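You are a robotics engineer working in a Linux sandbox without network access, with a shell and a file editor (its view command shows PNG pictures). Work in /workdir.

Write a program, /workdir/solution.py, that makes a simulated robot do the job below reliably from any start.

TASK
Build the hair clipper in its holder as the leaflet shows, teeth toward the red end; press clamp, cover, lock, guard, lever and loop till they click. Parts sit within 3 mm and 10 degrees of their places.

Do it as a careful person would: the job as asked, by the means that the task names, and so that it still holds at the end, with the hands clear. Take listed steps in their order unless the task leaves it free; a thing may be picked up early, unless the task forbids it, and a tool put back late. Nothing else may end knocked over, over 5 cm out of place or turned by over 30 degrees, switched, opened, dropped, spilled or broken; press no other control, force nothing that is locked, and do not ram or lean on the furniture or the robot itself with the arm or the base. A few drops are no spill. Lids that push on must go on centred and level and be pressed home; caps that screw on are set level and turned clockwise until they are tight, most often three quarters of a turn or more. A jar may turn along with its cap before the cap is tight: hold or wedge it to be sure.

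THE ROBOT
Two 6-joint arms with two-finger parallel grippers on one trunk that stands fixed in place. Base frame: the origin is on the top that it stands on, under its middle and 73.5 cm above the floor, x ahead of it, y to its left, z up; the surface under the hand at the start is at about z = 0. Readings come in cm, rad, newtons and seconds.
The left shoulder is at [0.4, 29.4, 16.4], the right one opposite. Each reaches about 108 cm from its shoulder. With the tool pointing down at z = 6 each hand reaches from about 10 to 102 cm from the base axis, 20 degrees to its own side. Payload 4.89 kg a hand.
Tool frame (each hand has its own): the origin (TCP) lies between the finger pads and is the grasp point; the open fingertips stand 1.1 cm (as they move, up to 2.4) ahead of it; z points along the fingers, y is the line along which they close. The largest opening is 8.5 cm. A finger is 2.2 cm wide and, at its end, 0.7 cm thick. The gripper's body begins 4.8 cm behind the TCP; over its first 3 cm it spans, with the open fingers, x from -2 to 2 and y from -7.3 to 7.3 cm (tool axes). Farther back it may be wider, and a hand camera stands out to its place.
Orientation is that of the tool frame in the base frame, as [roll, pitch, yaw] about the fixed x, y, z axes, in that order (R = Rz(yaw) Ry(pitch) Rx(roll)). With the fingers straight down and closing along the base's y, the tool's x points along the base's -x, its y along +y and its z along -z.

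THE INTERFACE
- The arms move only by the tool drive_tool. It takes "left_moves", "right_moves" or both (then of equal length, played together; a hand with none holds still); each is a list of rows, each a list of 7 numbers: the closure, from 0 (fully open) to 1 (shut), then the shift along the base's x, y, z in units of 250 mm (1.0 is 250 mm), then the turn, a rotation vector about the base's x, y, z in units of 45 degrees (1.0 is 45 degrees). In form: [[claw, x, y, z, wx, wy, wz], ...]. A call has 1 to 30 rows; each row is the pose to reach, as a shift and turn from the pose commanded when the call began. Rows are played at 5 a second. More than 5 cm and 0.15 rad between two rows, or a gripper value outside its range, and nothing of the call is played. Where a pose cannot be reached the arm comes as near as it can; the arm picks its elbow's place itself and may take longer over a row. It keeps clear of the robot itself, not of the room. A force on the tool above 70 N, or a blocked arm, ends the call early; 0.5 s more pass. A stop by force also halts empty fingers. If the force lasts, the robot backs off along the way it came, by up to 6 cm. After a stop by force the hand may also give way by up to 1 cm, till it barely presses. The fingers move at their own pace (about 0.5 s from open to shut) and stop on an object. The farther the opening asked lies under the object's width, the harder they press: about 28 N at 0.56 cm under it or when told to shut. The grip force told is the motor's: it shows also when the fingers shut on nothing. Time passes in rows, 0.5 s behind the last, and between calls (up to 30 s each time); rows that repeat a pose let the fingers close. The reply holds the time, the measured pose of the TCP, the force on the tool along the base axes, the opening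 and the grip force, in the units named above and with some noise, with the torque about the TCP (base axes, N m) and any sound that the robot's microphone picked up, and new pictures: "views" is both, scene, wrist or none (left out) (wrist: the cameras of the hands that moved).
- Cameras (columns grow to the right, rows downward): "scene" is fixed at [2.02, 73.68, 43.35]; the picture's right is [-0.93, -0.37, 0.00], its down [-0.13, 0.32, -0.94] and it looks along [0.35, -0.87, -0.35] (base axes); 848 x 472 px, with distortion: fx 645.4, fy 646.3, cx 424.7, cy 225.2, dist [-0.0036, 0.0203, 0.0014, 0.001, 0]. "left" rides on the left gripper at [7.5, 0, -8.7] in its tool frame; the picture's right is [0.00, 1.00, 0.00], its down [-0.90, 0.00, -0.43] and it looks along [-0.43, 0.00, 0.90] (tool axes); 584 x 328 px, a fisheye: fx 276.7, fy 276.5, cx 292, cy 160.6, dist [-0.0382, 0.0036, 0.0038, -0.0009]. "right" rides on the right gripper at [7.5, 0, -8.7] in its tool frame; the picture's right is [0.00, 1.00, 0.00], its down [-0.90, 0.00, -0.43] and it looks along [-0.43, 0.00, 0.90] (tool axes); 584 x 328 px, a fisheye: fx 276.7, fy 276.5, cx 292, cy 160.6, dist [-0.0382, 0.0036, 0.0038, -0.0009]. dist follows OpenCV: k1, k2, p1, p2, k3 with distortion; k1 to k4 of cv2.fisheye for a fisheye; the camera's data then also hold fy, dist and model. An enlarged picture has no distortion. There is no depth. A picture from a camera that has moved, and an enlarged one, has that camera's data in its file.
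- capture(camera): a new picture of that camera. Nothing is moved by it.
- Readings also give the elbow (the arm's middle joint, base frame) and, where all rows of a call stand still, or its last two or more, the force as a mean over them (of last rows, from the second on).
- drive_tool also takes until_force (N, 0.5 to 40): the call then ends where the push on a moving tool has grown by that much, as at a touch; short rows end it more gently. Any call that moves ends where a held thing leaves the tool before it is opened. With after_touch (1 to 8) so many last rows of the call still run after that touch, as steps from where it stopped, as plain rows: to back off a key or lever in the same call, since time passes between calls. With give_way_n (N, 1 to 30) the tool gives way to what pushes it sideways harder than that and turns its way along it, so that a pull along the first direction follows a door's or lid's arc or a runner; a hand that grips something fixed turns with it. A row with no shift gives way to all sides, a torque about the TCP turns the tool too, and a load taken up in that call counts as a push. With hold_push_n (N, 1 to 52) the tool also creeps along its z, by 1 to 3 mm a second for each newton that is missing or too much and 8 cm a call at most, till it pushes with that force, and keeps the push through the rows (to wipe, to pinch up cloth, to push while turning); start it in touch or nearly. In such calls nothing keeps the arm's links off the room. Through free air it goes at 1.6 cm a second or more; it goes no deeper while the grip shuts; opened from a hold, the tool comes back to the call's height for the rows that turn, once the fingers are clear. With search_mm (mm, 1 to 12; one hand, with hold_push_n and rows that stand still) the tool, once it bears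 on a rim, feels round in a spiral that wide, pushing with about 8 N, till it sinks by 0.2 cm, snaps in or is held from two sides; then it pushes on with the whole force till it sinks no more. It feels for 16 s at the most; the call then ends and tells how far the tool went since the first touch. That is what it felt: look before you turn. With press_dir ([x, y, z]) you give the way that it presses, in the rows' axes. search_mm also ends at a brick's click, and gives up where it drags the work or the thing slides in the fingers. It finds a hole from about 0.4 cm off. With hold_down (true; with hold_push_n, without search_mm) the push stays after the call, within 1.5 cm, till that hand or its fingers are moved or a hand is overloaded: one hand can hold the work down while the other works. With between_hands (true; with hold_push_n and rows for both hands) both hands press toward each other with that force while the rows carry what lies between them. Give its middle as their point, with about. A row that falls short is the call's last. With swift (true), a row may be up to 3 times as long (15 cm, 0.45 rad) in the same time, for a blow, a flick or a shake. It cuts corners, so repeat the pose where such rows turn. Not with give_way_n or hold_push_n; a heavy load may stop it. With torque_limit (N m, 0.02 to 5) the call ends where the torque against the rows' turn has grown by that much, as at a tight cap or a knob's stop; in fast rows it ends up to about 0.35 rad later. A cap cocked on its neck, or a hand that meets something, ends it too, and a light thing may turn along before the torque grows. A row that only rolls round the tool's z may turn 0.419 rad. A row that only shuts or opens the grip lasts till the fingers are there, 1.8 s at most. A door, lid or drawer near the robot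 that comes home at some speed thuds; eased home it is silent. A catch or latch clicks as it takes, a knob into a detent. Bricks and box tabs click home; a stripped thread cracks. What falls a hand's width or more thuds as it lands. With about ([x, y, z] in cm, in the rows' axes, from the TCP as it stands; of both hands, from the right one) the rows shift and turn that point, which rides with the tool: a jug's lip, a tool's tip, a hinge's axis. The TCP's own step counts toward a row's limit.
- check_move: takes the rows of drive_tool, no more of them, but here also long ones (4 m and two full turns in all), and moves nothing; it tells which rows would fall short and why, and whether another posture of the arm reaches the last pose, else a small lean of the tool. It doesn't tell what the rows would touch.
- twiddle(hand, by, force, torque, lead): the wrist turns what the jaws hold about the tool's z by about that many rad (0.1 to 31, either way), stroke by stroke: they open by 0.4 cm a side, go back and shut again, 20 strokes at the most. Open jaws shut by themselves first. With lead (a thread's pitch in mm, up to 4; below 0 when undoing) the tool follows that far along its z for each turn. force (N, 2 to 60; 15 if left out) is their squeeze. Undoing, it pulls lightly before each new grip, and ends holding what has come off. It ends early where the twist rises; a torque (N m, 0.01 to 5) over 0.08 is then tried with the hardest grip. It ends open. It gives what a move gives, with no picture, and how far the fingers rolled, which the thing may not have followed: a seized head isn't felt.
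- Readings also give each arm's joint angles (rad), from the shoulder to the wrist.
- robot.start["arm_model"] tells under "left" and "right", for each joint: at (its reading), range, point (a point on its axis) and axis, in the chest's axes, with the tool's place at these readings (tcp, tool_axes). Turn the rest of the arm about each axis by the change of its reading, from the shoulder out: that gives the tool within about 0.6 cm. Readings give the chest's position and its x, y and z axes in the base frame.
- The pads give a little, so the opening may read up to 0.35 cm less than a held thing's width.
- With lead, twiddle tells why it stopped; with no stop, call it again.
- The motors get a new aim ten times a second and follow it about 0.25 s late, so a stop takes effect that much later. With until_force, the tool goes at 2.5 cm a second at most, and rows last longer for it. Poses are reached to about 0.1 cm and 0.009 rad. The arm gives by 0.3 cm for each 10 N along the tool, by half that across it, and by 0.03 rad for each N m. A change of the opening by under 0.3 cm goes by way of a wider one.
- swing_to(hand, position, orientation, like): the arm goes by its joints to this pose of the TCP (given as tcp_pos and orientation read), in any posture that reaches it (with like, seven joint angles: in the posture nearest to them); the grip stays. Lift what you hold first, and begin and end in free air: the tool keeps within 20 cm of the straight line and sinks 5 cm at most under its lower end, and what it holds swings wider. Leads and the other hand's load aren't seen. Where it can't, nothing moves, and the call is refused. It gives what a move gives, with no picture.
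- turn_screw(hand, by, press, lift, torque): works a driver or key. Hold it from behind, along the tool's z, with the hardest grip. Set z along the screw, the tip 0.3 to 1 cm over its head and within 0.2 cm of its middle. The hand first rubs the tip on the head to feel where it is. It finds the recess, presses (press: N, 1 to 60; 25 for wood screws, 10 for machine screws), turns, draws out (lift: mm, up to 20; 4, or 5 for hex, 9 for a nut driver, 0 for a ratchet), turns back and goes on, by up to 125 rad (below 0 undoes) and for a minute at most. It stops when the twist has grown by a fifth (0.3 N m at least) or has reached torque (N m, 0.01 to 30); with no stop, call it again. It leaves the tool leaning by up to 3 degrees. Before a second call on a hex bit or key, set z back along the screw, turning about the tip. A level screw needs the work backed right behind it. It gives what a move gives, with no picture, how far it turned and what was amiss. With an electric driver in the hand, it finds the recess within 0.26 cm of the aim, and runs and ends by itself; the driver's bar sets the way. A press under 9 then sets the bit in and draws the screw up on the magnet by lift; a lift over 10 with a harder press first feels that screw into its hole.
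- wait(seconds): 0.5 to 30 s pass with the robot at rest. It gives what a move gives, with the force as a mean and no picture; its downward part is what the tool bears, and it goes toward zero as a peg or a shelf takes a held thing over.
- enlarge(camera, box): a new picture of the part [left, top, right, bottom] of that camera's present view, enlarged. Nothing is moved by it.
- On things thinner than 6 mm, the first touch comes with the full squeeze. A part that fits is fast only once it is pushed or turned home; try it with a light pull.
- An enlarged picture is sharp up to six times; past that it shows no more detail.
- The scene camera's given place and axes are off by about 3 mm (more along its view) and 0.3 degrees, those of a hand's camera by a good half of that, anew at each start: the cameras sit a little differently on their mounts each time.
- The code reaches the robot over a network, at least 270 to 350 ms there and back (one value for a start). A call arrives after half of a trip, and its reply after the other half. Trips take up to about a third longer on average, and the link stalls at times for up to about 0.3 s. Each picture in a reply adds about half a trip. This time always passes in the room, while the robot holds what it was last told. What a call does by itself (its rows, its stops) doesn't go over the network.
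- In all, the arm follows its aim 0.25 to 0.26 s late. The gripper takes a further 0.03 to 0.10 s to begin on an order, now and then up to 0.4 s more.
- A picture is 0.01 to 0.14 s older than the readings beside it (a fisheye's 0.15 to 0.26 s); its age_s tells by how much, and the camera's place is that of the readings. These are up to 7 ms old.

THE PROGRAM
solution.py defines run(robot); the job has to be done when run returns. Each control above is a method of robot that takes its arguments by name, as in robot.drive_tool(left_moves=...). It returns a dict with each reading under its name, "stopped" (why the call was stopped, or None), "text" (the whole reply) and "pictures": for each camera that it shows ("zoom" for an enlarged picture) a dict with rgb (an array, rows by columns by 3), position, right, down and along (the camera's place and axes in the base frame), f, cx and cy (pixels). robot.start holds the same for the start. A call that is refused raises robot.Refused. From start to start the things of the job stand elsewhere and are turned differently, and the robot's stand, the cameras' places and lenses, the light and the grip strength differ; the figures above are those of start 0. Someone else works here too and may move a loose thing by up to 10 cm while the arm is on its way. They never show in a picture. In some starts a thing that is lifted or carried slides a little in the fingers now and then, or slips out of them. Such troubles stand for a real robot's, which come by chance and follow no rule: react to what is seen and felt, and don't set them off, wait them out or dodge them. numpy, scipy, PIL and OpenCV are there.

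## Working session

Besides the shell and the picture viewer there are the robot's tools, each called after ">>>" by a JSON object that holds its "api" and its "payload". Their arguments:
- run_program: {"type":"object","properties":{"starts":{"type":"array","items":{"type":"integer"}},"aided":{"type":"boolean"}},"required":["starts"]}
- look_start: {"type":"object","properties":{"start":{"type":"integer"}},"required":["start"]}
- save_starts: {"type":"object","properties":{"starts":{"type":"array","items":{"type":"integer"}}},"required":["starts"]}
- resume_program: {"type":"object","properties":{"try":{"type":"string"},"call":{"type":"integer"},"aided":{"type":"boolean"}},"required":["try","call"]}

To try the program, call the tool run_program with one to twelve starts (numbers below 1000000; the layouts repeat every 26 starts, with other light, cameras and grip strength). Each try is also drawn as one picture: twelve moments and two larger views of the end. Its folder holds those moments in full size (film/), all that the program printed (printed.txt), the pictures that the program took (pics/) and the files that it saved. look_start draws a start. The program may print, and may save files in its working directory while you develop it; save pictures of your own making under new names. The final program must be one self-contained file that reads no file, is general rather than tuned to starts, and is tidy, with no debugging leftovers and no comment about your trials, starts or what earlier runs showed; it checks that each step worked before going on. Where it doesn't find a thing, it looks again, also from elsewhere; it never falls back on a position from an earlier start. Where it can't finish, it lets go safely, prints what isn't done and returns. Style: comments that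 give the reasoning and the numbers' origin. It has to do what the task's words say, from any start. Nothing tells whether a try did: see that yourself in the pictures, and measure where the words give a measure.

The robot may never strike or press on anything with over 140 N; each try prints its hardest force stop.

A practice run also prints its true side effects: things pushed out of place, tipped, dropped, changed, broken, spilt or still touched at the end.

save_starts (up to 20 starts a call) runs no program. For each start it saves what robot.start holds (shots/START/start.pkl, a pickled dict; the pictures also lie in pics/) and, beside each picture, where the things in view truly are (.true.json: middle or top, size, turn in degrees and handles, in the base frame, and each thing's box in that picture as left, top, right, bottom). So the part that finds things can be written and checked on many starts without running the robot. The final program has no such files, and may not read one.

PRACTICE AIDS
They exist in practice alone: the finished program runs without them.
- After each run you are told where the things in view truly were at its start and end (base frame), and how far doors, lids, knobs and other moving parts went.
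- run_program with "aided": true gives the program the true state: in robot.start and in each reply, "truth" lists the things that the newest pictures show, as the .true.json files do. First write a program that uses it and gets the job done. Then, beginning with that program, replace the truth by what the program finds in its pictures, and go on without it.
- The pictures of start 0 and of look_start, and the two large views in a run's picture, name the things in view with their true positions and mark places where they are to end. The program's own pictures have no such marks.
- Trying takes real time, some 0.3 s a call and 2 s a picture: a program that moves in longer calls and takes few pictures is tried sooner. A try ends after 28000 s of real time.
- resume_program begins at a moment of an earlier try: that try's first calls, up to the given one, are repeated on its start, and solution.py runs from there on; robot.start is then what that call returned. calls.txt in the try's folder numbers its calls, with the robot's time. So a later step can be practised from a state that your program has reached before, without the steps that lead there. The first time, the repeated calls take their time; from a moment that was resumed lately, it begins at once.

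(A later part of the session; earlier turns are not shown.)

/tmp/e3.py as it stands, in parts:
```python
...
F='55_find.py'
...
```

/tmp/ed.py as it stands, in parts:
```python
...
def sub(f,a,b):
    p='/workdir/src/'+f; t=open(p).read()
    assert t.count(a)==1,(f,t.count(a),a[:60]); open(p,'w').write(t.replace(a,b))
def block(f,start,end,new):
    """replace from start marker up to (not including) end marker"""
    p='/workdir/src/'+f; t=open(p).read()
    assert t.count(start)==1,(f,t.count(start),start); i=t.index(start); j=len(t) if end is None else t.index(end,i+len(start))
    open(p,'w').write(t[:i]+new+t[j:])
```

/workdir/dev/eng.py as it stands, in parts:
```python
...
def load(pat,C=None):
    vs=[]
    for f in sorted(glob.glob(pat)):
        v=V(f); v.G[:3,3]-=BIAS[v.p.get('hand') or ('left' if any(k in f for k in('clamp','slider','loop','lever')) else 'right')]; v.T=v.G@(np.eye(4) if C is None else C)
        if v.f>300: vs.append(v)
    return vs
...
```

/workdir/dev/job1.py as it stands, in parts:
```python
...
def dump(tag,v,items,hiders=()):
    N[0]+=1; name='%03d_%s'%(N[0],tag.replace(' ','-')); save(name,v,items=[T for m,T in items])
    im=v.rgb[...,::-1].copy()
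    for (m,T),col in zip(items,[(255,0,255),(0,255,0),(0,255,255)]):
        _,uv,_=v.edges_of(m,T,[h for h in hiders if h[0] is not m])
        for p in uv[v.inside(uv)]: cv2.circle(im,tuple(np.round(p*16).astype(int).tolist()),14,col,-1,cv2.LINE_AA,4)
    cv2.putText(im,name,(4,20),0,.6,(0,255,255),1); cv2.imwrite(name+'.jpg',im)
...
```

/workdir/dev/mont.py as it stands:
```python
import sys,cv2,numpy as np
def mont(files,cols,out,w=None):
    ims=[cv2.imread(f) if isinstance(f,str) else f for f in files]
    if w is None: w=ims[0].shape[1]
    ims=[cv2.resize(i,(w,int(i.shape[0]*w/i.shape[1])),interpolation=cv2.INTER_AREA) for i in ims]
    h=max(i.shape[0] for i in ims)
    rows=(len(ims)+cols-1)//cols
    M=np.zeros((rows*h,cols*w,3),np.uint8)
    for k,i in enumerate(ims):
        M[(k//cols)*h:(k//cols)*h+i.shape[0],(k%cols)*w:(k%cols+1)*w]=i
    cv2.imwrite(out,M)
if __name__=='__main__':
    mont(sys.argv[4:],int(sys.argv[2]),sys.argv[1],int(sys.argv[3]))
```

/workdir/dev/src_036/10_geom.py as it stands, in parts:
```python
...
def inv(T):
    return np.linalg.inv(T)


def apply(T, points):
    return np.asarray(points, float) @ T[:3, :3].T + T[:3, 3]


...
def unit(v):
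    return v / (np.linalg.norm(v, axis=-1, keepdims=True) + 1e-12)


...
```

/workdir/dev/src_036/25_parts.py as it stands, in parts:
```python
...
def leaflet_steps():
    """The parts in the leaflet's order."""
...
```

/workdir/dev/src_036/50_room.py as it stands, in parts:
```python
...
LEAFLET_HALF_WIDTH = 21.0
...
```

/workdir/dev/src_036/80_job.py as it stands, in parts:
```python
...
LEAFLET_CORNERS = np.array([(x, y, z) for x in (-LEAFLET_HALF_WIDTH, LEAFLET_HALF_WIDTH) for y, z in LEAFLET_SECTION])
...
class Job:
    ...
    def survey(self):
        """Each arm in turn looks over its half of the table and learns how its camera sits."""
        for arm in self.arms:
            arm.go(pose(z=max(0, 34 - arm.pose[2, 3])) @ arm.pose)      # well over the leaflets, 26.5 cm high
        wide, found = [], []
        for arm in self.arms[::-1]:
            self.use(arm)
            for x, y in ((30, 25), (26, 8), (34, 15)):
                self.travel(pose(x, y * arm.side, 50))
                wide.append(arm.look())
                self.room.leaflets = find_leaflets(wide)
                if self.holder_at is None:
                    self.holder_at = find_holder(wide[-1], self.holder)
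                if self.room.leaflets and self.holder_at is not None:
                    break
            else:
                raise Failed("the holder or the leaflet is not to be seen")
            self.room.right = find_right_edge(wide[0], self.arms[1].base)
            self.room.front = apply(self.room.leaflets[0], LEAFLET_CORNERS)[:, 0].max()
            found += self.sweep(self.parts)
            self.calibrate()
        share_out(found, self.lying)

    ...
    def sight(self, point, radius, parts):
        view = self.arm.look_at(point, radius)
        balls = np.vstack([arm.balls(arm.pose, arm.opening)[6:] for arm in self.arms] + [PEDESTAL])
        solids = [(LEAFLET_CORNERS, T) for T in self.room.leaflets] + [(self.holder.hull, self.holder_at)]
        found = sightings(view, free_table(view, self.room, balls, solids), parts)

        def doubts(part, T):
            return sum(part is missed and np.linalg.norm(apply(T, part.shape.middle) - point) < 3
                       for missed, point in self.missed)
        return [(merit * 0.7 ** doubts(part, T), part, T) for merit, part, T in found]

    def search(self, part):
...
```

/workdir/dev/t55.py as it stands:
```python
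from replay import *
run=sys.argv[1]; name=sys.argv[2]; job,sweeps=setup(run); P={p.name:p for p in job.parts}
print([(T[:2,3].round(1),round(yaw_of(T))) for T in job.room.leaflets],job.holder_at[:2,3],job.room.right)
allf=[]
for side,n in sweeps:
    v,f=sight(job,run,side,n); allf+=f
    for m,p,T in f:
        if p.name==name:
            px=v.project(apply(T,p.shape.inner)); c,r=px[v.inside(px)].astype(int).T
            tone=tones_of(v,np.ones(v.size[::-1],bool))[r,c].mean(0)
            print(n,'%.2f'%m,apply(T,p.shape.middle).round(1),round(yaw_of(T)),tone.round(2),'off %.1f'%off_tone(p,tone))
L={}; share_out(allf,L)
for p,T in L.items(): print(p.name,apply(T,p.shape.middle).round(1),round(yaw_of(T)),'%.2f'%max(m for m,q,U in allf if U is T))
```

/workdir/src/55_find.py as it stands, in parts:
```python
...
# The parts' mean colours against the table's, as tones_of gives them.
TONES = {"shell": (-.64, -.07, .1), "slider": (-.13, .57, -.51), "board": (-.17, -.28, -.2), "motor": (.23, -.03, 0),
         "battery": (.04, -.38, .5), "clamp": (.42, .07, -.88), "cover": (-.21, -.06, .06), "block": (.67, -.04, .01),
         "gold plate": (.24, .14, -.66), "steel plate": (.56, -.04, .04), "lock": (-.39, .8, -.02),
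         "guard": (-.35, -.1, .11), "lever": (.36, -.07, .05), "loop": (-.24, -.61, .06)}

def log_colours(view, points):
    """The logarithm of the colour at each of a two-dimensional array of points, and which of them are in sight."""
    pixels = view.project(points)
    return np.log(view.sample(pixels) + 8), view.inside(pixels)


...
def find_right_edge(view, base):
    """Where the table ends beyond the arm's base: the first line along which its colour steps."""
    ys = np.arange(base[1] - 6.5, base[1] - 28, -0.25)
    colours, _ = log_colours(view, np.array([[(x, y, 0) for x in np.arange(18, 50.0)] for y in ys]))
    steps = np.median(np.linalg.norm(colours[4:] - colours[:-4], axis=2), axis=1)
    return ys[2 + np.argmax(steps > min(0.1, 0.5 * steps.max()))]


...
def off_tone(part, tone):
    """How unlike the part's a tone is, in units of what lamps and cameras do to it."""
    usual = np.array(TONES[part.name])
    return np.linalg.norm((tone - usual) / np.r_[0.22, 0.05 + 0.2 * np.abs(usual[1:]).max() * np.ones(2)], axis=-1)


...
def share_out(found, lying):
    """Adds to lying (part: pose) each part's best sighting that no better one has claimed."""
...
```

```bash
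cd /workdir && cat > dev/t62.py <<'EOF'
from lib import *
R,TR=pickle.load(open('dev/tones.pkl','rb'))
NAMES={'shell':'open clipper shell','slider':'switch slider','board':'circuit board','motor':'clipper motor','battery':'battery pack','clamp':'motor clamp','cover':'clipper cover','block':'drive block','gold plate':'gold comb plate','steel plate':'steel comb plate','lock':'plate lock','guard':'grey guard comb','lever':'taper lever','loop':'hanging loop'}
P={p.name:p for p in leaflet_steps()}
true={n:[] for n in NAMES}; foreign=[]
for run,out,leaf in R:
    s=int(run.split('start')[1])%26; tr=TR.get(s,{})
    other=max(leaf,key=lambda T:T[1,3]) if len(leaf)>1 else None
    for n,LOG,found in out:
        best={}
        for name,T,q,seen,tone in LOG:
            m=apply(T,P[name].shape.middle)
            t=tr.get(NAMES[name])
            if t and np.hypot(*(m[:2]-t['centre'][:2]))<0.8 and seen>0.9:
                if name not in best or q>best[name][0]: best[name]=(q,tone,run,n)
            if other is not None:
                u=apply(inv(other),m)
                if abs(u[0])<21+3:
                    mer=q*seen*np.exp(-(off_tone(P[name],tone)/4)**2)
                    if mer>0.6*P[name].enough: foreign.append((run,n,name,round(mer,2),u.round(1),m.round(1),tone.round(2)))
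        for name,b in best.items():
            if b[0]>0.3: true[name].append(b)
for name,L in true.items():
    A=np.array([b[1] for b in L]); print('%-12s'%name,len(A),'mean',A.mean(0).round(2),'sd',A.std(0).round(2),'min',A.min(0).round(2),'max',A.max(0).round(2),'off p95 %.1f max %.1f'%tuple(np.percentile(off_tone(P[name],A),[95,100])))
seen=set()
for f in sorted(foreign,key=lambda f:-f[3]):
    k=(f[0],f[2],tuple((f[5][:2]//4).astype(int)))
    if k in seen: continue
    seen.add(k)
    if f[3]>0.3: print(*f)
pickle.dump(true,open('dev/truetones.pkl','wb'))
EOF
python3 dev/t62.py | head -90
```

```text
shell        80 mean [-0.58 -0.06  0.1 ] sd [0.16 0.01 0.01] min [-0.95 -0.08  0.06] max [-0.14 -0.04  0.13] off p95 1.5 max 2.4
slider       109 mean [-0.14  0.63 -0.57] sd [0.14 0.05 0.1 ] min [-0.56  0.45 -0.8 ] max [ 0.24  0.71 -0.35] off p95 1.8 max 2.1
board        137 mean [-0.16 -0.32 -0.21] sd [0.13 0.06 0.03] min [-0.46 -0.47 -0.31] max [ 0.13 -0.19 -0.14] off p95 1.6 max 2.2
motor        118 mean [ 0.28 -0.03 -0.  ] sd [0.16 0.01 0.02] min [-0.07 -0.07 -0.03] max [ 0.65 -0.01  0.04] off p95 1.5 max 2.0
battery      106 mean [ 0.02 -0.4   0.52] sd [0.13 0.11 0.09] min [-0.23 -0.66  0.24] max [ 0.37 -0.14  0.66] off p95 2.2 max 2.4
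clamp        107 mean [ 0.49  0.09 -1.  ] sd [0.13 0.05 0.22] min [ 0.11 -0.05 -1.48] max [ 0.85  0.15 -0.44] off p95 2.2 max 2.7
cover        86 mean [-0.27 -0.05  0.05] sd [0.13 0.01 0.02] min [-0.61 -0.09 -0.  ] max [ 0.03 -0.02  0.09] off p95 1.4 max 1.9
block        95 mean [ 0.74 -0.03  0.  ] sd [0.15 0.02 0.02] min [ 0.39 -0.09 -0.04] max [1.07 0.02 0.06] off p95 1.5 max 1.9
gold plate   135 mean [ 0.26  0.15 -0.67] sd [0.21 0.04 0.1 ] min [-0.2  -0.01 -0.8 ] max [ 0.81  0.21 -0.05] off p95 2.0 max 3.7
steel plate  130 mean [ 0.57 -0.04  0.04] sd [0.18 0.02 0.04] min [ 0.07 -0.09 -0.04] max [1.02 0.02 0.11] off p95 1.8 max 2.7
lock         97 mean [-0.47  0.92 -0.03] sd [0.23 0.21 0.03] min [-0.8  -0.32 -0.09] max [0.8  1.12 0.18] off p95 2.1 max 7.6
guard        79 mean [-0.32 -0.1   0.1 ] sd [0.15 0.02 0.01] min [-0.71 -0.2   0.06] max [ 0.15 -0.06  0.14] off p95 1.5 max 2.6
lever        122 mean [ 0.47 -0.08  0.05] sd [0.13 0.02 0.02] min [ 0.06 -0.13 -0.02] max [ 0.95 -0.    0.08] off p95 1.5 max 2.9
loop         123 mean [-0.24 -0.67  0.06] sd [0.11 0.08 0.01] min [-0.61 -0.83  0.04] max [ 0.08 -0.45  0.09] off p95 1.3 max 1.7
030_start2 43 shell 0.69 [ 23.9 -24.9   1.7] [31.9 37.2  1.7] [-0.66 -0.07  0.1 ]
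036_start141 42 lever 0.67 [ 23.8 -33.2   0.5] [28.  33.1  0.5] [ 0.46 -0.08  0.06]
030_start11 36 lever 0.67 [ 23.9 -33.9   0.5] [27.8 32.8  0.5] [ 0.39 -0.07  0.04]
030_start11 43 lever 0.67 [ 23.9 -33.3   0.5] [28.3 32.8  0.5] [ 0.42 -0.06  0.04]
035_start14 42 clamp 0.66 [ 22.4 -35.4   0.8] [21.4 44.2  0.8] [ 0.5   0.1  -1.07]
030_start18 46 battery 0.58 [ 22.6 -24.8   1. ] [36.8 53.8  1. ] [-0.05 -0.48  0.58]
030_start10 42 lock 0.58 [  5.4 -26.6   0.5] [29.4 56.9  0.5] [-0.35  0.78  0.36]
025_start24 45 shell 0.58 [ 23.5 -25.    1.7] [30.6 48.7  1.7] [-0.67 -0.08  0.11]
036_start133 43 lock 0.55 [  4.4 -27.6   0.5] [33.8 56.9  0.5] [-0.36  0.77  0.38]
032_start127 43 lock 0.55 [  4.6 -27.    0.5] [34.4 56.7  0.5] [-0.44  0.81  0.4 ]
028_start0 43 lock 0.55 [  4.5 -27.6   0.5] [34.  52.   0.5] [-0.54  0.77  0.39]
036_start140 43 lock 0.53 [  4.5 -26.9   0.5] [29.4 56.8  0.5] [-0.45  0.83  0.43]
033_start23 43 lock 0.53 [  4.4 -27.7   0.5] [33.4 57.   0.5] [-0.53  0.8   0.41]
030_start2 42 lock 0.53 [  4.  -27.1   0.5] [29.2 57.   0.5] [-0.45  0.8   0.4 ]
036_start132 42 lock 0.52 [  5.  -26.6   0.5] [29.7 57.1  0.5] [-0.51  0.83  0.43]
030_start11 43 lock 0.51 [  4.9 -27.3   0.5] [34.1 52.   0.5] [-0.53  0.77  0.38]
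028_start3 43 lock 0.51 [  4.1 -27.9   0.5] [33.2 56.9  0.5] [-0.5   0.86  0.44]
036_start130 43 lock 0.49 [  4.5 -27.    0.5] [34.  52.1  0.5] [-0.5   0.87  0.42]
029_start53 43 lock 0.48 [  3.9 -27.4   0.5] [33.7 52.3  0.5] [-0.57  0.75  0.34]
036_start144 42 clamp 0.47 [ 22.2 -35.    0.8] [21.8 44.3  0.8] [ 0.53  0.14 -1.48]
036_start131 43 lock 0.47 [  4.3 -27.    0.5] [34.1 52.3  0.5] [-0.65  0.88  0.43]
036_start145 43 lock 0.46 [  4.6 -27.1   0.5] [34.2 52.2  0.5] [-0.59  0.81  0.37]
030_start15 42 lock 0.46 [  5.2 -27.    0.5] [34.4 51.6  0.5] [-0.46  0.73  0.36]
030_start2 43 shell 0.44 [ 23.9 -24.8   1.7] [32.  37.2  1.7] [-0.62 -0.07  0.1 ]
029_start53 42 slider 0.42 [ -3.  -28.1   0.9] [32.8 59.2  0.9] [-0.11  0.49 -0.63]
029_start53 43 lock 0.42 [  4.4 -27.4   0.5] [33.7 51.9  0.5] [-0.47  0.71  0.33]
036_start141 43 lock 0.41 [  4.6 -27.3   0.5] [33.8 52.3  0.5] [-0.52  0.81  0.37]
030_start15 42 lock 0.41 [  4.8 -27.1   0.5] [34.3 52.   0.5] [-0.51  0.75  0.37]
036_start141 43 lock 0.4 [  5.  -27.2   0.5] [33.8 51.9  0.5] [-0.42  0.79  0.38]
035_start1 43 lock 0.38 [  4.3 -27.2   0.5] [33.5 52.3  0.5] [-0.64  0.88  0.44]
028_start0 43 lock 0.38 [  4.9 -27.5   0.5] [34.2 51.6  0.5] [-0.5   0.75  0.39]
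030_start11 42 lock 0.36 [  5.2 -27.1   0.5] [34.2 51.6  0.5] [-0.47  0.74  0.37]
036_start145 42 lock 0.35 [  5.  -27.    0.5] [34.4 51.8  0.5] [-0.55  0.79  0.38]
036_start141 42 slider 0.32 [ -2.4 -28.    0.9] [32.9 59.3  0.9] [-0.    0.48 -0.68]
```

```bash
cd /workdir && cat > dev/t63.py <<'EOF'
from lib import *
R,TR=pickle.load(open('dev/tones.pkl','rb')); true=pickle.load(open('dev/truetones.pkl','rb'))
NAMES={'shell':'open clipper shell','slider':'switch slider','board':'circuit board','motor':'clipper motor','battery':'battery pack','clamp':'motor clamp','cover':'clipper cover','block':'drive block','gold plate':'gold comb plate','steel plate':'steel comb plate','lock':'plate lock','guard':'grey guard comb','lever':'taper lever','loop':'hanging loop'}
P={p.name:p for p in leaflet_steps()}
NEW={}
for n,L in true.items():
    A=np.array([b[1] for b in L]); m=np.median(A,0); NEW[n]=m; d=unit(m[1:]); a=(A[:,1:]-m[1:])@d; c=(A[:,1:]-m[1:])@[-d[1],d[0]]
    print('%-12s'%n,m.round(2),'|c| %.2f'%np.linalg.norm(m[1:]),'along p5,p95',np.percentile(a,[3,97]).round(2),'across',np.percentile(c,[3,97]).round(2))
def off_new(part,tone,k=(0.05,0.22,0.05,0.06)):
    usual=NEW[part.name]; c=np.linalg.norm(usual[1:]); d=usual[1:]/c; e=tone-usual
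    return np.linalg.norm([e[0]/0.22,e[1:]@d/(k[0]+k[1]*c),e[1:]@[-d[1],d[0]]/(k[2]+k[3]*c)])
def evaluate(off,excl,show=False):
    bad=0; margins=[]
    for run,out,leaf in R:
        s=int(run.split('start')[1])%26; tr=TR.get(s,{}); F=[]
        other=max(leaf,key=lambda T:T[1,3]) if len(leaf)>1 else None
        for n,LOG,found in out:
            by={id(T):(q,seen,tone) for name,T,q,seen,tone in LOG}
            for m,name,T in found:
                q,seen,tone=by[id(T)]; p=P[name]
                m2=m/np.exp(-(off_tone(p,tone)/4)**2)*np.exp(-(off(p,tone)/4)**2)
                if excl and other is not None and apply(inv(other),apply(T,p.shape.middle))[0]<10.5: continue
                if m2>0.6*p.enough: F.append((m2,p,T))
        L={}; share_out(F,L)
        for name,p in P.items():
            t=tr.get(NAMES[name])
            if t is None: continue
            dist=lambda T:np.hypot(*(apply(T,p.shape.middle)[:2]-t['centre'][:2]))
            if p not in L or dist(L[p])>2:
                bad+=1
                if show: print('  ',run,name,None if p not in L else apply(L[p],p.shape.middle).round(1),t['centre'])
            else:
                good=max(m for m,q,T in F if q is p and dist(T)<2); 
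                wrong=max([m for m,q,T in F if q is p and dist(T)>2 and all(np.hypot(*(apply(T,p.shape.middle)[:2]-apply(U,o.shape.middle)[:2]))>o.shape.reach for o,U in L.items())],default=0)
                margins.append((round(good-wrong,2),round(good,2),run,name))
    print('bad',bad,sorted(margins)[:8]); print(' lowest merit',sorted(m[1:] for m in margins)[:6])
evaluate(off_tone,False,True); evaluate(off_tone,True); evaluate(off_new,False,True); evaluate(off_new,True)
EOF
python3 dev/t63.py
```

```text
shell        [-0.6  -0.06  0.1 ] |c| 0.12 along p5,p95 [-0.03  0.03] across [-0.02  0.01]
slider       [-0.12  0.63 -0.57] |c| 0.85 along p5,p95 [-0.17  0.16] across [-0.14  0.11]
board        [-0.15 -0.31 -0.21] |c| 0.38 along p5,p95 [-0.09  0.12] across [-0.03  0.03]
motor        [ 0.28 -0.03 -0.  ] |c| 0.03 along p5,p95 [-0.02  0.02] across [-0.03  0.03]
battery      [ 0.   -0.41  0.53] |c| 0.67 along p5,p95 [-0.31  0.19] across [-0.08  0.1 ]
clamp        [ 0.5   0.1  -1.01] |c| 1.02 along p5,p95 [-0.48  0.36] across [-0.07  0.03]
cover        [-0.27 -0.05  0.05] |c| 0.07 along p5,p95 [-0.02  0.03] across [-0.02  0.02]
block        [ 0.76 -0.04  0.01] |c| 0.04 along p5,p95 [-0.05  0.03] across [-0.03  0.04]
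gold plate   [ 0.26  0.16 -0.67] |c| 0.69 along p5,p95 [-0.08  0.1 ] across [-0.07  0.02]
steel plate  [ 0.58 -0.04  0.04] |c| 0.05 along p5,p95 [-0.06  0.06] across [-0.05  0.03]
lock         [-0.48  0.94 -0.03] |c| 0.94 along p5,p95 [-0.34  0.16] across [-0.03  0.03]
guard        [-0.33 -0.1   0.1 ] |c| 0.14 along p5,p95 [-0.03  0.02] across [-0.02  0.03]
lever        [ 0.46 -0.08  0.05] |c| 0.10 along p5,p95 [-0.08  0.02] across [-0.01  0.03]
loop         [-0.23 -0.69  0.06] |c| 0.69 along p5,p95 [-0.15  0.1 ] across [-0.02  0.02]
   036_start140 lock [29.4 56.8  0.5] [16.5, -31.9, 0.5]
bad 1 [(np.float64(0.01), np.float64(0.59), '030_start10', 'lock'), (np.float64(0.04), np.float64(0.57), '030_start2', 'lock'), (np.float64(0.08), np.float64(0.61), '036_start132', 'lock'), (np.float64(0.1), np.float64(0.65), '036_start133', 'lock'), (np.float64(0.12), np.float64(0.59), '036_start131', 'lock'), (np.float64(0.13), np.float64(0.69), '032_start127', 'lock'), (np.float64(0.15), np.float64(0.41), '033_start6', 'guard'), (np.float64(0.17), np.float64(0.68), '028_start3', 'lock')]
 lowest merit [(np.float64(0.3), '036_start140', 'board'), (np.float64(0.32), '032_start112', 'board'), (np.float64(0.32), '036_start131', 'cover'), (np.float64(0.33), '030_start10', 'cover'), (np.float64(0.33), '032_start108', 'cover'), (np.float64(0.34), '036_start131', 'board')]
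bad 0 [(np.float64(0.15), np.float64(0.41), '033_start6', 'guard'), (np.float64(0.19), np.float64(0.48), '030_start10', 'motor'), (np.float64(0.2), np.float64(0.46), '035_start9', 'slider'), (np.float64(0.2), np.float64(0.47), '032_start121', 'gold plate'), (np.float64(0.2), np.float64(0.53), '032_start108', 'gold plate'), (np.float64(0.21), np.float64(0.49), '032_start113', 'slider'), (np.float64(0.23), np.float64(0.48), '035_start19', 'motor'), (np.float64(0.24), np.float64(0.47), '036_start144', 'gold plate')]
 lowest merit [(np.float64(0.3), '036_start140', 'board'), (np.float64(0.32), '032_start112', 'board'), (np.float64(0.32), '036_start131', 'cover'), (np.float64(0.33), '030_start10', 'cover'), (np.float64(0.33), '032_start108', 'cover'), (np.float64(0.34), '036_start131', 'board')]
bad 0 [(np.float64(0.15), np.float64(0.41), '033_start6', 'guard'), (np.float64(0.19), np.float64(0.48), '032_start113', 'slider'), (np.float64(0.2), np.float64(0.47), '032_start121', 'gold plate'), (np.float64(0.2), np.float64(0.47), '035_start9', 'slider'), (np.float64(0.2), np.float64(0.52), '032_start108', 'gold plate'), (np.float64(0.22), np.float64(0.5), '030_start10', 'motor'), (np.float64(0.24), np.float64(0.47), '035_start1', 'gold plate'), (np.float64(0.24), np.float64(0.47), '036_start144', 'gold plate')]
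 lowest merit [(np.float64(0.32), '030_start10', 'cover'), (np.float64(0.32), '032_start112', 'board'), (np.float64(0.32), '036_start140', 'board'), (np.float64(0.33), '032_start108', 'cover'), (np.float64(0.34), '036_start131', 'cover'), (np.float64(0.35), '025_start5', 'slider')]
bad 0 [(np.float64(0.15), np.float64(0.41), '033_start6', 'guard'), (np.float64(0.19), np.float64(0.48), '032_start113', 'slider'), (np.float64(0.2), np.float64(0.47), '032_start121', 'gold plate'), (np.float64(0.2), np.float64(0.47), '035_start9', 'slider'), (np.float64(0.2), np.float64(0.52), '032_start108', 'gold plate'), (np.float64(0.22), np.float64(0.5), '030_start10', 'motor'), (np.float64(0.24), np.float64(0.47), '035_start1', 'gold plate'), (np.float64(0.24), np.float64(0.47), '036_start144', 'gold plate')]
 lowest merit [(np.float64(0.32), '030_start10', 'cover'), (np.float64(0.32), '032_start112', 'board'), (np.float64(0.32), '036_start140', 'board'), (np.float64(0.33), '032_start108', 'cover'), (np.float64(0.34), '036_start131', 'cover'), (np.float64(0.35), '025_start5', 'slider')]
```

```bash
cd /workdir && cat > dev/e70.py <<'EOF'
from ed import *
block('55_find.py','TONES = {','\n\n\ndef log_colours','''TONES = {"shell": (-.6, -.06, .1), "slider": (-.12, .63, -.57), "board": (-.15, -.31, -.21), "motor": (.28, -.03, 0),
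         "battery": (0, -.41, .53), "clamp": (.5, .1, -1.01), "cover": (-.27, -.05, .05), "block": (.76, -.04, .01),
         "gold plate": (.26, .16, -.67), "steel plate": (.58, -.04, .04), "lock": (-.48, .94, -.03),
         "guard": (-.33, -.1, .1), "lever": (.46, -.08, .05), "loop": (-.23, -.69, .06)}''')
sub('55_find.py','''    """How unlike the part's a tone is, in units of what lamps and cameras do to it."""
    usual = np.array(TONES[part.name])
    return np.linalg.norm((tone - usual) / np.r_[0.22, 0.05 + 0.2 * np.abs(usual[1:]).max() * np.ones(2)], axis=-1)
''','''    """How unlike the part's a tone is, in units of what lamps and cameras do to it: much to its brightness and
    saturation, little to its hue."""
    usual = np.array(TONES[part.name])
    saturation, (red, blue) = np.linalg.norm(usual[1:]), unit(usual[1:])
    change = (tone - usual) @ np.array([(1, 0, 0), (0, red, blue), (0, -blue, red)]).T
    return np.linalg.norm(change / [0.22, 0.05 + 0.22 * saturation, 0.05 + 0.06 * saturation], axis=-1)
''')
sub('80_job.py','''            self.room.right = find_right_edge(wide[0], self.arms[1].base)
''','''            self.room.leaflets.sort(key=lambda T: abs(T[1, 3] - self.holder_at[1, 3]))     # this job's first
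            self.room.right = find_right_edge(wide[0], self.arms[1].base)
''')
sub('80_job.py','''        return [(merit * 0.7 ** doubts(part, T), part, T) for merit, part, T in found]
''','''
        def foreign(T):
            """What lies before the middle of another job's leaflet belongs to that job."""
            return any(abs((inv(leaflet) @ T)[0, 3]) < LEAFLET_HALF_WIDTH / 2 for leaflet in self.room.leaflets[1:])
        return [(merit * 0.7 ** doubts(part, T), part, T) for merit, part, T in found if not foreign(T)]
''')
EOF
cat dev/ed.py; (cd dev && python3 e70.py); sed -n 1,14p src/55_find.py; grep -n "room.front" src/*.py
```

```text
import re
def sub(f,a,b):
    p='/workdir/src/'+f; t=open(p).read()
    assert t.count(a)==1,(f,t.count(a),a[:60]); open(p,'w').write(t.replace(a,b))
def block(f,start,end,new):
    """replace from start marker up to (not including) end marker"""
    p='/workdir/src/'+f; t=open(p).read()
    assert t.count(start)==1,(f,t.count(start),start); i=t.index(start); j=len(t) if end is None else t.index(end,i+len(start))
    open(p,'w').write(t[:i]+new+t[j:])
# ---------------------------------------------------------------- finding things on the table

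TABLE_BACK = -4.0       # the robot stands at the table's back edge
LEFT_END = 62.0         # of the part of the table that is searched
# The parts' mean colours against the table's, as tones_of gives them.
TONES = {"shell": (-.6, -.06, .1), "slider": (-.12, .63, -.57), "board": (-.15, -.31, -.21), "motor": (.28, -.03, 0),
         "battery": (0, -.41, .53), "clamp": (.5, .1, -1.01), "cover": (-.27, -.05, .05), "block": (.76, -.04, .01),
         "gold plate": (.26, .16, -.67), "steel plate": (.58, -.04, .04), "lock": (-.48, .94, -.03),
         "guard": (-.33, -.1, .1), "lever": (.46, -.08, .05), "loop": (-.23, -.69, .06)}


def log_colours(view, points):
    """The logarithm of the colour at each of a two-dimensional array of points, and which of them are in sight."""
    pixels = view.project(points)
src/55_find.py:82:    free = ((x > TABLE_BACK) & (x < room.front) & (y > room.right + 1) & (y < LEFT_END + 4)).astype(np.uint8)
src/80_job.py:88:            self.room.front = apply(self.room.leaflets[0], LEAFLET_CORNERS)[:, 0].max()
```

```bash
cd /workdir && ./mk && cat > dev/t64.py <<'EOF'
from lib import *
R,TR=pickle.load(open('dev/tones.pkl','rb'))
for run,out,leaf in R[::2]:
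    print(run,[(round(T[1,3]),round(apply(T,LEAFLET_CORNERS)[:,0].max(),1)) for T in leaf])
EOF
python3 dev/t64.py; python3 dev/t55.py 036_start140 lock
```

```text
036_start145 [(-17, np.float64(71.0)), (57, np.float64(71.2))]
036_start141 [(-9, np.float64(70.6)), (57, np.float64(70.9))]
036_start138 [(5, np.float64(70.6)), (72, np.float64(70.9))]
036_start136 [(0, np.float64(68.9)), (67, np.float64(70.9))]
036_start133 [(-2, np.float64(69.9)), (62, np.float64(71.5))]
036_start131 [(57, np.float64(71.2)), (-10, np.float64(70.6))]
035_start9 [(3, np.float64(71.1)), (67, np.float64(71.2))]
035_start14 [(0, np.float64(63.1)), (67, np.float64(66.4))]
033_start6 [(0, np.float64(68.8)), (67, np.float64(70.9))]
033_start23 [(-5, np.float64(70.4)), (62, np.float64(70.9))]
033_start16 [(-8, np.float64(70.9)), (67, np.float64(71.5))]
032_start47 [(0, np.float64(60.2)), (67, np.float64(61.0))]
032_start124 [(7, np.float64(65.8)), (72, np.float64(65.8))]
032_start121 [(6, np.float64(71.0)), (72, np.float64(71.0))]
032_start117 [(1, np.float64(70.3)), (67, np.float64(71.2))]
032_start112 [(5, np.float64(70.7)), (72, np.float64(71.5))]
032_start109 [(5, np.float64(65.3)), (72, np.float64(65.8))]
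030_start7 [(5, np.float64(64.6)), (72, np.float64(65.6))]
030_start18 [(2, np.float64(66.4)), (77, np.float64(71.2))]
030_start12 [(1, np.float64(71.2)), (67, np.float64(71.2))]
030_start10 [(-5, np.float64(63.1)), (63, np.float64(65.8))]
028_start3 [(-3, np.float64(69.7)), (61, np.float64(70.9))]
025_start5 [(5, np.float64(65.2)), (72, np.float64(65.8))]
025_start24 [(11, np.float64(63.4)), (72, np.float64(65.2))]
025_start17 [(6, np.float64(70.6)), (72, np.float64(71.2))]
[(array([53.5, -4.3]), -91), (array([56.2, 62. ]), -89)] [29.768 -4.5  ] -64.0
9 0.41 [ 16.5 -31.6   0.5] 138 [-0.8   1.08 -0.05] off 1.5
9 0.41 [ 16.5 -31.7   0.5] 139 [-0.79  1.08 -0.05] off 1.5
15 0.45 [ 16.6 -32.    0.5] 137 [-0.64  1.11 -0.09] off 1.1
15 0.44 [ 16.6 -31.9   0.5] 136 [-0.64  1.11 -0.08] off 1.1
shell [32.5 24.1  1.7] -90 0.59
block [15.7 -1.8  0.5] -96 0.69
lever [27.7 11.6  0.5] -145 0.65
loop [38.1  5.9  0.4] -131 0.63
battery [24.4 31.7  1. ] 95 0.59
gold plate [ 27.5 -31.1   1.5] -101 0.59
motor [22.6 24.9  0.9] 179 0.53
clamp [ 13.7 -20.2   0.8] 90 0.53
steel plate [ 26.2 -37.6   1.6] -101 0.49
cover [ 17.  -12.7   1. ] -178 0.37
lock [ 16.6 -32.    0.5] 137 0.45
slider [46.9 18.9  0.9] 29 0.45
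guard [ 18.1 -38.6   0.9] 33 0.39
board [ 28.6 -25.4   1.9] -101 0.32
```

```bash
cd /workdir && ls runs/036_start137; sed -n 1,5p runs/036_start137/calls.txt; sed -n 186,215p runs/036_start137/calls.txt; cat runs/036_start137/printed.txt | head; cat src/40_arm.py
```

```text
calls.txt
film
film.png
pics
printed.txt
solution.py
1 1.8 s drive_tool
2 3.7 s drive_tool
3 9.0 s drive_tool
4 12.8 s drive_tool
5 13.2 s capture
186 433.4 s drive_tool
187 433.8 s enlarge
188 439.3 s drive_tool
189 439.7 s enlarge
190 443.2 s drive_tool
191 443.6 s enlarge
192 444.2 s check_move
193 447.8 s drive_tool
194 448.1 s enlarge
195 449.2 s check_move
196 456.4 s drive_tool
197 459.7 s drive_tool
198 460.1 s enlarge
199 461.5 s drive_tool
200 462.6 s drive_tool
201 464.2 s drive_tool
202 465.2 s drive_tool
203 467.3 s drive_tool
204 467.7 s enlarge
205 474.8 s drive_tool
206 480.1 s drive_tool
207 480.5 s enlarge
208 482.6 s drive_tool
209 483.7 s drive_tool
210 484.8 s drive_tool
211 486.0 s drive_tool
212 487.1 s drive_tool
213 490.5 s drive_tool
214 492.2 s drive_tool
215 493.5 s drive_tool
# ---------------------------------------------------------------- one arm

UPRIGHT = np.diag([-1.0, 1, -1, 1])     # between the tool's frame and the hand's
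CAMERA_LEAN = np.radians(25.42)
CAMERA = np.array([[0, np.cos(CAMERA_LEAN), np.sin(CAMERA_LEAN), -7.5], [1, 0, 0, 0],
                   [0, np.sin(CAMERA_LEAN), -np.cos(CAMERA_LEAN), 8.73], [0, 0, 0, 1]])     # as built, hand's frame
OPEN = 8.5
WRIST_OFFSET = 13.4     # the tool stands this far beside the plane of the arm (arm_model)
HAND_BALLS, FINGER_BALLS = 14, slice(6, 14)
WRIST_RANGE = 172.0     # the last joint's range is 175 degrees
OUT_OF_REACH = "out of reach"


def tip_depth(width):
    """How far the fingertips lie under the TCP: each rides on a 5.75 cm link, 1.1 cm deep when open."""
    return np.sqrt(5.749 ** 2 - (width / 2 - 0.55) ** 2) - 3.3


class Stopped(Exception):
    """A move through what should have been free air did not get to its end."""


class OutOfReach(Stopped):
    """The robot's joints or its own body did not allow the move."""


class Slipped(Stopped):
    """What the hand held has left it."""


class Arm:
    """Moves one hand and takes its camera's pictures."""

    def __init__(self, robot, name):
        self.robot, self.name = robot, name
        self.side = 1 if name == "left" else -1
        self.base = np.array(robot.start["arm_model"][name]["point"][0][:2], float)
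        self.heard = ""
        self.read(robot.start)
        self.aim = self.pose.copy()
        self.opening = OPEN
        self.lens = robot.start["pictures"][name]
        self.mount = np.eye(4)      # how the camera really sits, from where it should

    def read(self, reply):
        self.reply = reply
        self.heard += " ".join(line for line in reply["text"].splitlines() if line.startswith("heard"))
        tool = np.eye(4)
        tool[:3, :3] = Rotation.from_euler("xyz", reply[self.name + "_orientation"]).as_matrix()
        tool[:3, 3] = reply[self.name + "_tcp_pos"]
        self.pose = tool @ UPRIGHT
        self.width = reply[self.name + "_width"]
        self.force = np.array(reply.get(self.name + "_mean force", reply[self.name + "_wrist_force"]), float)
        self.joints = np.array(reply[self.name + "_joint angles"], float)

    def heading(self, T):
        """The way that the arm's plane points when the hand is at T."""
        dx, dy = T[:2, 3] - self.base
        return np.degrees(np.arctan2(dy, dx) + self.side * np.arcsin(min(1, WRIST_OFFSET / np.hypot(dx, dy))))

    def wrist(self, T):
        return wrap(yaw_of(T) - self.heading(T))

    def balls(self, T, opening):
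        """Hand and arm at T as balls (x, y, z, radius), the hand's first; None where the arm can't reach."""
        hand = [(0, 0, z, 4.3) for z in (9, 13, 17, 21, 25)] + [(-8.2, 0, 9.5, 3.3)]
        for side in (1, -1):
            hand += [(0, side * (opening / 2 + 0.3), z, 1.2) for z in (-1.2, 0.5)]
            hand += [(0, side * (opening / 2 + 1.5), 2.8, 2.0), (0, side * (4.2 + 0.12 * opening), 6.2, 2.3)]
        hand = np.array(hand, float)
        hand[:, :3] = apply(T, hand[:, :3])
        # Link lengths are those of arm_model: 24.2 and 10 to the wrist, forearm 39.2, upper arm 42.5.
        head = apply(T, [0, 0, 24.2])
        plane = pose(*self.base, 16.4, self.heading(pose(*head)))
        along = plane[:3, :3].T @ T[:3, 2]
        link = 10 * unit(np.array([along[2], 0, -along[0]]))     # square to the hand, in the arm's plane
        x, _, z = apply(inv(plane), head) - link
        span = np.hypot(x, z)
        if not 15 < span < 80.5:
            return None
        rise = np.arctan2(z, x) + np.arccos((span ** 2 + 42.5 ** 2 - 39.2 ** 2) / (2 * span * 42.5))
        ex, ez, y = 42.5 * np.cos(rise), 42.5 * np.sin(rise), -self.side * WRIST_OFFSET
        joints = np.array([(x + link[0], y, z + link[2], 4.5), (x, y, z, 5), (x, 0, z, 4.5), (ex, 0, ez, 5.5),
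                           (ex, y, ez, 6.5), (0, y, 0, 6.5), (0, 0, 0, 7), (0, 0, -14, 7)])
        links = np.vstack([np.linspace(a, b, 2 + int(np.linalg.norm(b - a) / 5)) for a, b in zip(joints, joints[1:])])
        links[:, :3] = apply(plane, links[:, :3])
        return np.vstack([hand, links])

    def line(self, A, B, step=4.0):
        """Poses from A to B, eased at both ends; the wrist turns the way that its stops allow."""
        leans = [untwist(pose(yaw=-yaw_of(T)) @ T)[3:] for T in (A, B)]

        def at(f):
            T = pose(*(A[:3, 3] + f * (B[:3, 3] - A[:3, 3])))
            yaw = self.heading(T) + self.wrist(A) + f * (self.wrist(B) - self.wrist(A))
            return T @ pose(yaw=yaw) @ twist(np.r_[0, 0, 0, leans[0] + f * (leans[1] - leans[0])])

        def steps(a, b):
            """A row may turn by 0.15 rad, and near the arm's base the heading changes fast."""
            if np.linalg.norm(untwist(inv(at(a)) @ at(b))[3:]) < 0.145:
                return [at(b)]
            return steps(a, (a + b) / 2) + steps((a + b) / 2, b)
        turn = np.r_[leans[1] - leans[0], np.radians(self.heading(B) + self.wrist(B) - self.heading(A) - self.wrist(A))]
        pace = np.ones(1 + int(max(np.linalg.norm((B - A)[:3, 3]) / step, np.linalg.norm(turn) / 0.12)))
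        if len(pace) > 1:
            pace = np.r_[0.4, pace, 0.4]
        marks = np.r_[0, np.cumsum(pace) / pace.sum()]
        return [T for a, b in zip(marks, marks[1:]) for T in steps(a, b)]

    def rows(self, poses):
        return [[float(x) for x in (1 - self.opening / OPEN, *(T[:3, 3] - self.aim[:3, 3]) / 25,
                                    *untwist(T @ inv(self.aim))[3:] / (np.pi / 4))] for T in poses]

    def play(self, poses, **options):
        """Drives through the poses; gives why that was stopped, or None."""
        for first in range(0, len(poses), 30):
            part = poses[first:first + 30]
            try:
                self.read(self.robot.drive_tool(**{self.name + "_moves": self.rows(part)}, **options))
            except self.robot.Refused as refusal:
                raise Stopped(f"the {self.name} arm refused a move: {refusal}") from refusal
            self.aim, why = part[-1], self.reply["stopped"]
            if not why and OUT_OF_REACH in self.reply["text"]:      # that, too, ends a call
                why = OUT_OF_REACH
            if why:
                self.aim = self.pose.copy()
                if "left the tool" in why:
                    raise Slipped(f"a part slipped out of the {self.name} hand")
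                return why
        return None

    def path(self, goals, step=4.0):
        poses = [self.aim]
        for goal in goals:
            poses += self.line(poses[-1], goal, step)
        return poses[1:]

    def can_reach(self, *goals):
        """Whether the robot, which knows its own body best, would get through these poses."""
        poses = self.path(goals)
        rows = np.array(self.rows(poses[::-1 - len(poses) // 30][::-1]))
        for before, turn in zip(rows[:, 4:], rows[1:, 4:]):     # here a turn past 180 degrees has to be written as such
            turn[:] = min(turn, turn - 8 * unit(turn), key=lambda other: np.linalg.norm(other - before))
        with suppress(self.robot.Refused):
            return "fall short" not in self.robot.check_move(**{self.name + "_moves": rows.tolist()})["text"]
        return False

    def go(self, *goals, step=4.0, **options):
        """Through free air by way of these poses."""
        why = self.play(self.path(goals, step) + [goals[-1]], **options)
        if why not in (None, OUT_OF_REACH) or np.linalg.norm(self.pose[:3, 3] - goals[-1][:3, 3]) > 1.0:
            self.aim = self.pose.copy()
            trouble = OutOfReach if why == OUT_OF_REACH else Stopped
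            raise trouble(f"the {self.name} hand did not get where it should: {why}")

    def trim(self, goal, tolerance=0.04, tries=8):
        """The joints stick and land up to 0.1 cm off, but the readings are exact: correct until they agree."""
        for _ in range(tries):
            shift, turn = goal[:3, 3] - self.pose[:3, 3], untwist(goal @ inv(self.pose))[3:]
            close = np.linalg.norm(shift[:2]) < tolerance and abs(shift[2]) < 0.08 and np.abs(turn).max() < 0.012
            if close or np.linalg.norm(self.force) > 4:     # where something is in the way, it would only push
                return
            at = pose(*self.aim[:3, 3])
            if self.play([at @ twist(0.8 * np.r_[shift, turn]) @ inv(at) @ self.aim]):
                return

    def fingers(self, opening):
        self.opening = float(np.clip(opening, 0, OPEN))
        with suppress(Slipped):     # the width tells whether they have closed on something
            self.play([self.aim] * 2)

    def advance(self, way, force, step=0.15):
        """Moves by way (base axes) until the push has grown by force. The stop comes 0.25 s late, which with
        rows of 0.15 cm is 0.19 cm or 6 N."""
        start, way, count = self.aim, np.array(way, float), int(np.ceil(np.linalg.norm(way) / step))
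        why = self.play([pose(*way * k / count) @ start for k in range(1, count + 1)], until_force=force)
        if why not in (None, OUT_OF_REACH):
            # After a touch the robot's aim stays on the line.
            self.aim = pose(*unit(way) * (unit(way) @ (self.pose - start)[:3, 3])) @ start

    def feel_round(self):
        """Lets a thing that bears on a rim find its way in."""
        self.play([self.aim] * 3, hold_push_n=8, search_mm=2)
        self.aim = self.pose.copy()

    def view_of(self, picture):
        """The camera's pose is taken from the tool's readings, so that what is seen and what is reached agree."""
        return View(picture, self.pose @ CAMERA @ self.mount, [(hand_shape(self.width), self.pose)])

    def look(self):
        return self.view_of(self.robot.capture(camera=self.name)["pictures"][self.name])

    def look_at(self, point, radius):
        """An enlarged picture of what lies within radius of the point."""
        whole = View(self.lens, self.pose @ CAMERA @ self.mount)
        half = np.clip(radius * whole.scale(point), 45, whole.size[1] / 2)
        middle = np.clip(whole.project(point), half, whole.size - half)
        box = [int(x) for x in np.r_[middle - half, middle + half]]
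        return self.view_of(self.robot.enlarge(camera=self.name, box=box)["pictures"]["zoom"])
```

```bash
cd /workdir && cp solution.py dev/clean_038.py && cat > solution.py <<'EOF'
def run(robot):
    print(robot.start["text"])
EOF
python3 - <<'EOF'
L=[l.split() for l in open('/workdir/runs/036_start137/calls.txt')]
t=[float(l[1]) for l in L]
s=''
for i,l in enumerate(L):
    s+='%s%s%.1f '%(l[0],{'drive_tool':':','enlarge':'E','capture':'C','check_move':'k'}.get(l[3],l[3]),t[i]-(t[i-1] if i else 0))
print(s)
EOF
```

```text
1:1.8 2:1.9 3:5.3 4:3.8 5C0.4 6:6.8 7E0.3 8E11.9 9:12.2 10:1.2 11E0.4 12E9.2 13:10.4 14E0.4 15:5.1 16E0.3 17:5.1 18E0.4 19:5.1 20E0.4 21:7.4 22:1.3 23:3.3 24C0.4 25:6.2 26E0.3 27E14.0 28:11.9 29:1.2 30E0.4 31E8.4 32:9.4 33E0.4 34:5.1 35E0.3 36:5.1 37E0.4 38:5.1 39E0.4 40:5.2 41E0.4 42:3.5 43E0.4 44k0.7 45:6.9 46E0.3 47k5.8 48:3.3 49E0.3 50:1.6 51:1.0 52:2.7 53:1.1 54:2.0 55E0.4 56:6.2 57E0.4 58:1.7 59:3.0 60:1.5 61:1.3 62:1.3 63E0.4 64:6.1 65E0.4 66:3.5 67E0.4 68:4.4 69k0.5 70:7.5 71:1.1 72E0.4 73k0.9 74:7.1 75:3.2 76E0.4 77:1.4 78:1.1 79:1.1 80:1.1 81:1.8 82:1.1 83:1.0 84:1.5 85E0.4 86:7.2 87:5.8 88E0.4 89:1.9 90:1.1 91:1.0 92:1.1 93:1.1 94:1.0 95:1.1 96:1.1 97:1.1 98:2.3 99:1.3 100:1.3 101:1.3 102E0.3 103:5.3 104E0.3 105:3.5 106E0.4 107k0.5 108:5.8 109E0.3 110k1.2 111:4.2 112E0.3 113:1.5 114:1.1 115:1.5 116:1.4 117E0.4 118:4.1 119E0.3 120:1.9 121:1.1 122:1.1 123:1.0 124:2.8 125:1.6 126:1.3 127:1.8 128E0.4 129:5.3 130E0.4 131:3.5 132E0.3 133k0.6 134:3.5 135E0.4 136k0.9 137:4.1 138E0.3 139:1.5 140:1.1 141:1.5 142:1.5 143E0.3 144:5.8 145E0.4 146:1.9 147:1.1 148:1.0 149:1.1 150:1.1 151:1.0 152:1.1 153:1.0 154:2.7 155:1.5 156:1.2 157:1.8 158E0.4 159:5.6 160E0.4 161:3.5 162E0.4 163k0.6 164:3.5 165E0.4 166k0.8 167:4.2 168E0.4 169:1.4 170:1.1 171:1.1 172:1.7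 173:1.5 174E0.4 175:7.0 176E0.4 177:1.8 178:1.1 179:1.1 180:1.1 181:1.0 182:1.1 183:2.7 184:1.5 185:1.3 186:1.3 187E0.4 188:5.5 189E0.4 190:3.5 191E0.4 192k0.6 193:3.6 194E0.3 195k1.1 196:7.2 197:3.3 198E0.4 199:1.4 200:1.1 201:1.6 202:1.0 203:2.1 204E0.4 205:7.1 206:5.3 207E0.4 208:2.1 209:1.1 210:1.1 211:1.2 212:1.1 213:3.4 214:1.7 215:1.3 216:1.8 217:4.6 218E0.3 219:3.5 220E0.4 221k0.6 222:4.9 223E0.3 224k1.9 225:3.9 226E0.4 227:1.4 228:1.1 229:1.1 230:1.2 231:1.9 232:1.5 233E0.4 234:5.7 235E0.4 236:1.9 237:1.1 238:1.1 239:3.1 240:1.3 241:1.3 242:1.2 243:4.8 244E0.4 245:3.5 246E0.3 247k0.6 248:6.4 249E0.4 250k0.8 251:4.2 252E0.4 253:1.4 254:1.1 255:1.6 256:1.2 257:1.4 258E0.4 259:7.1 260:3.5 261E0.3 262:2.1 263:1.1 264:4.2 265:1.5 266:1.3 267:1.3 268E0.4 269:5.4 270E0.4 271:3.5 272E0.4 273k0.6 274:5.8 275E0.3 276k1.2 277:4.3 278E0.4 279:1.4 280:1.1 281:1.1 282:1.1 283:1.3 284:1.1 285:1.1 286:2.0 287E0.4 288:3.9 289E0.4 290:2.2 291:1.2 292:1.1 293:1.0 294:1.1 295:3.1 296:1.4 297:1.3 298:1.3 299E0.4 300:5.6 301E0.4 302:3.5 303E0.4 304k0.5 305:5.8 306E0.3 307k1.2 308:4.3 309E0.4 310:1.4 311:1.1 312:1.3 313:2.0 314E0.4 315:4.4 316E0.3 317:1.9 318:1.1 319:1.1 320:1.1 321:1.1 322:2.8 323:1.5 324:1.5 325:1.3 326E0.3 327:5.4 328E0.4 329:3.6 330E0.3 331k0.7 332:5.9 333E0.3 334k1.0 335:4.2 336E0.3 337:1.5 338:1.1 339:1.4 340:1.1 341:1.2 342E0.3 343:7.3 344:3.1 345E0.4 346:2.1 347:1.1 348:2.6 349:1.6 350:1.3 351:1.8 352:4.7 353E0.4 354:3.5 355E0.3 356:5.4 357k0.5 358:4.9 359E0.4 360k2.2 361:3.8 362E0.4 363:1.5 364:1.1 365:1.9 366:1.9 367E0.4 368:4.3 369E0.3 370:1.8 371:1.1 372:2.0 373:1.3 374:1.0 375:1.1 376:1.1 377:2.1 378:2.3 379:1.5 380:1.3 381:1.3 382:4.8 383E0.4 384:3.5 385E0.3 386k0.7 387:3.9 388E0.4 389k1.1 390:4.1 391E0.4 392:1.4 393:1.6 394:1.0 395:1.5 396E0.4 397:4.3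 398E0.3 399:2.1 400:1.1 401:1.1 402:3.0 403:1.3 404:1.1 405:3.7 406:2.3 407:1.6 408:1.3 409:1.3 410:3.3 411E0.4 412:3.5 413E0.4 414k0.6 415:4.3 416E0.4 417k0.9 418:4.2 419E0.4 420:1.5 421:1.1 422:1.5 423:2.0 424E0.4 425:5.1 426E0.4 427:2.2 428:1.1 429:1.1 430:1.0 431:1.1 432:3.5 433:2.4 434:1.2 435:1.3 436:1.7 437:5.0 
```

>>> {"api": "resume_program", "payload": {"try": "036_start137", "call": 110}}

```text
start 137: the program ran to its end; ended at 309 s after 0 calls; force stops 0; side effects: none; picture: runs/038_start137/film.png
truly, at the start (base frame, cm): open clipper shell middle [46.7, 41.9, 1.7], turned -153.0 degrees; switch slider middle [10.8, 21.4, 0.9], turned 112.0 degrees; circuit board middle [36.6, -9.4, 2.0], turned -120.0 degrees; battery pack middle [34.9, 23.3, 1.0], turned 47.0 degrees; clipper motor middle [21.9, 6.7, 0.9], turned 4.0 degrees; drive block middle [27.0, 23.1, 0.5], turned 138.0 degrees; gold comb plate middle [33.8, -14.3, 1.5], turned -120.0 degrees; steel comb plate middle [30.3, -20.2, 1.6], turned -120.0 degrees; motor clamp middle [21.2, 33.1, 0.8], turned 20.0 degrees; clipper cover middle [39.4, -30.7, 1.0], turned 4.0 degrees; plate lock middle [23.0, -11.8, 0.5], turned -51.0 degrees; grey guard comb middle [12.2, -7.8, 0.9], turned -102.0 degrees; taper lever middle [14.1, 14.7, 0.6], turned -135.0 degrees; hanging loop middle [-0.9, 16.6, 0.5], turned -34.0 degrees; clipper leaflet middle [55.1, 4.7, 13.3], turned -88.0 degrees; practice head leaflet middle [56.4, 72.5, 13.3], turned -90.0 degrees
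truly, at the end (base frame, cm): open clipper shell middle [29.3, 6.8, 4.7], turned -90.0 degrees; switch slider middle [30.0, 6.2, 4.3], turned -180.0 degrees; circuit board middle [36.6, -9.4, 2.0], turned -120.0 degrees; battery pack middle [34.9, 23.3, 1.0], turned 47.0 degrees; clipper motor middle [21.9, 6.7, 0.9], turned 4.0 degrees; drive block middle [27.0, 23.1, 0.5], turned 138.0 degrees; gold comb plate middle [33.8, -14.3, 1.5], turned -120.0 degrees; steel comb plate middle [30.3, -20.2, 1.6], turned -120.0 degrees; motor clamp middle [21.2, 33.1, 0.8], turned 20.0 degrees; clipper cover middle [39.4, -30.7, 1.0], turned 4.0 degrees; plate lock middle [23.0, -11.8, 0.5], turned -51.0 degrees; grey guard comb middle [12.2, -7.8, 0.9], turned -102.0 degrees; taper lever middle [14.1, 14.7, 0.6], turned -135.0 degrees; hanging loop middle [-0.9, 16.6, 0.5], turned -34.0 degrees; ribbed rest middle [33.3, -15.2, 0.7], turned -120.0 degrees; clipper leaflet middle [55.1, 4.7, 13.3], turned -88.0 degrees
every row is in reach
```

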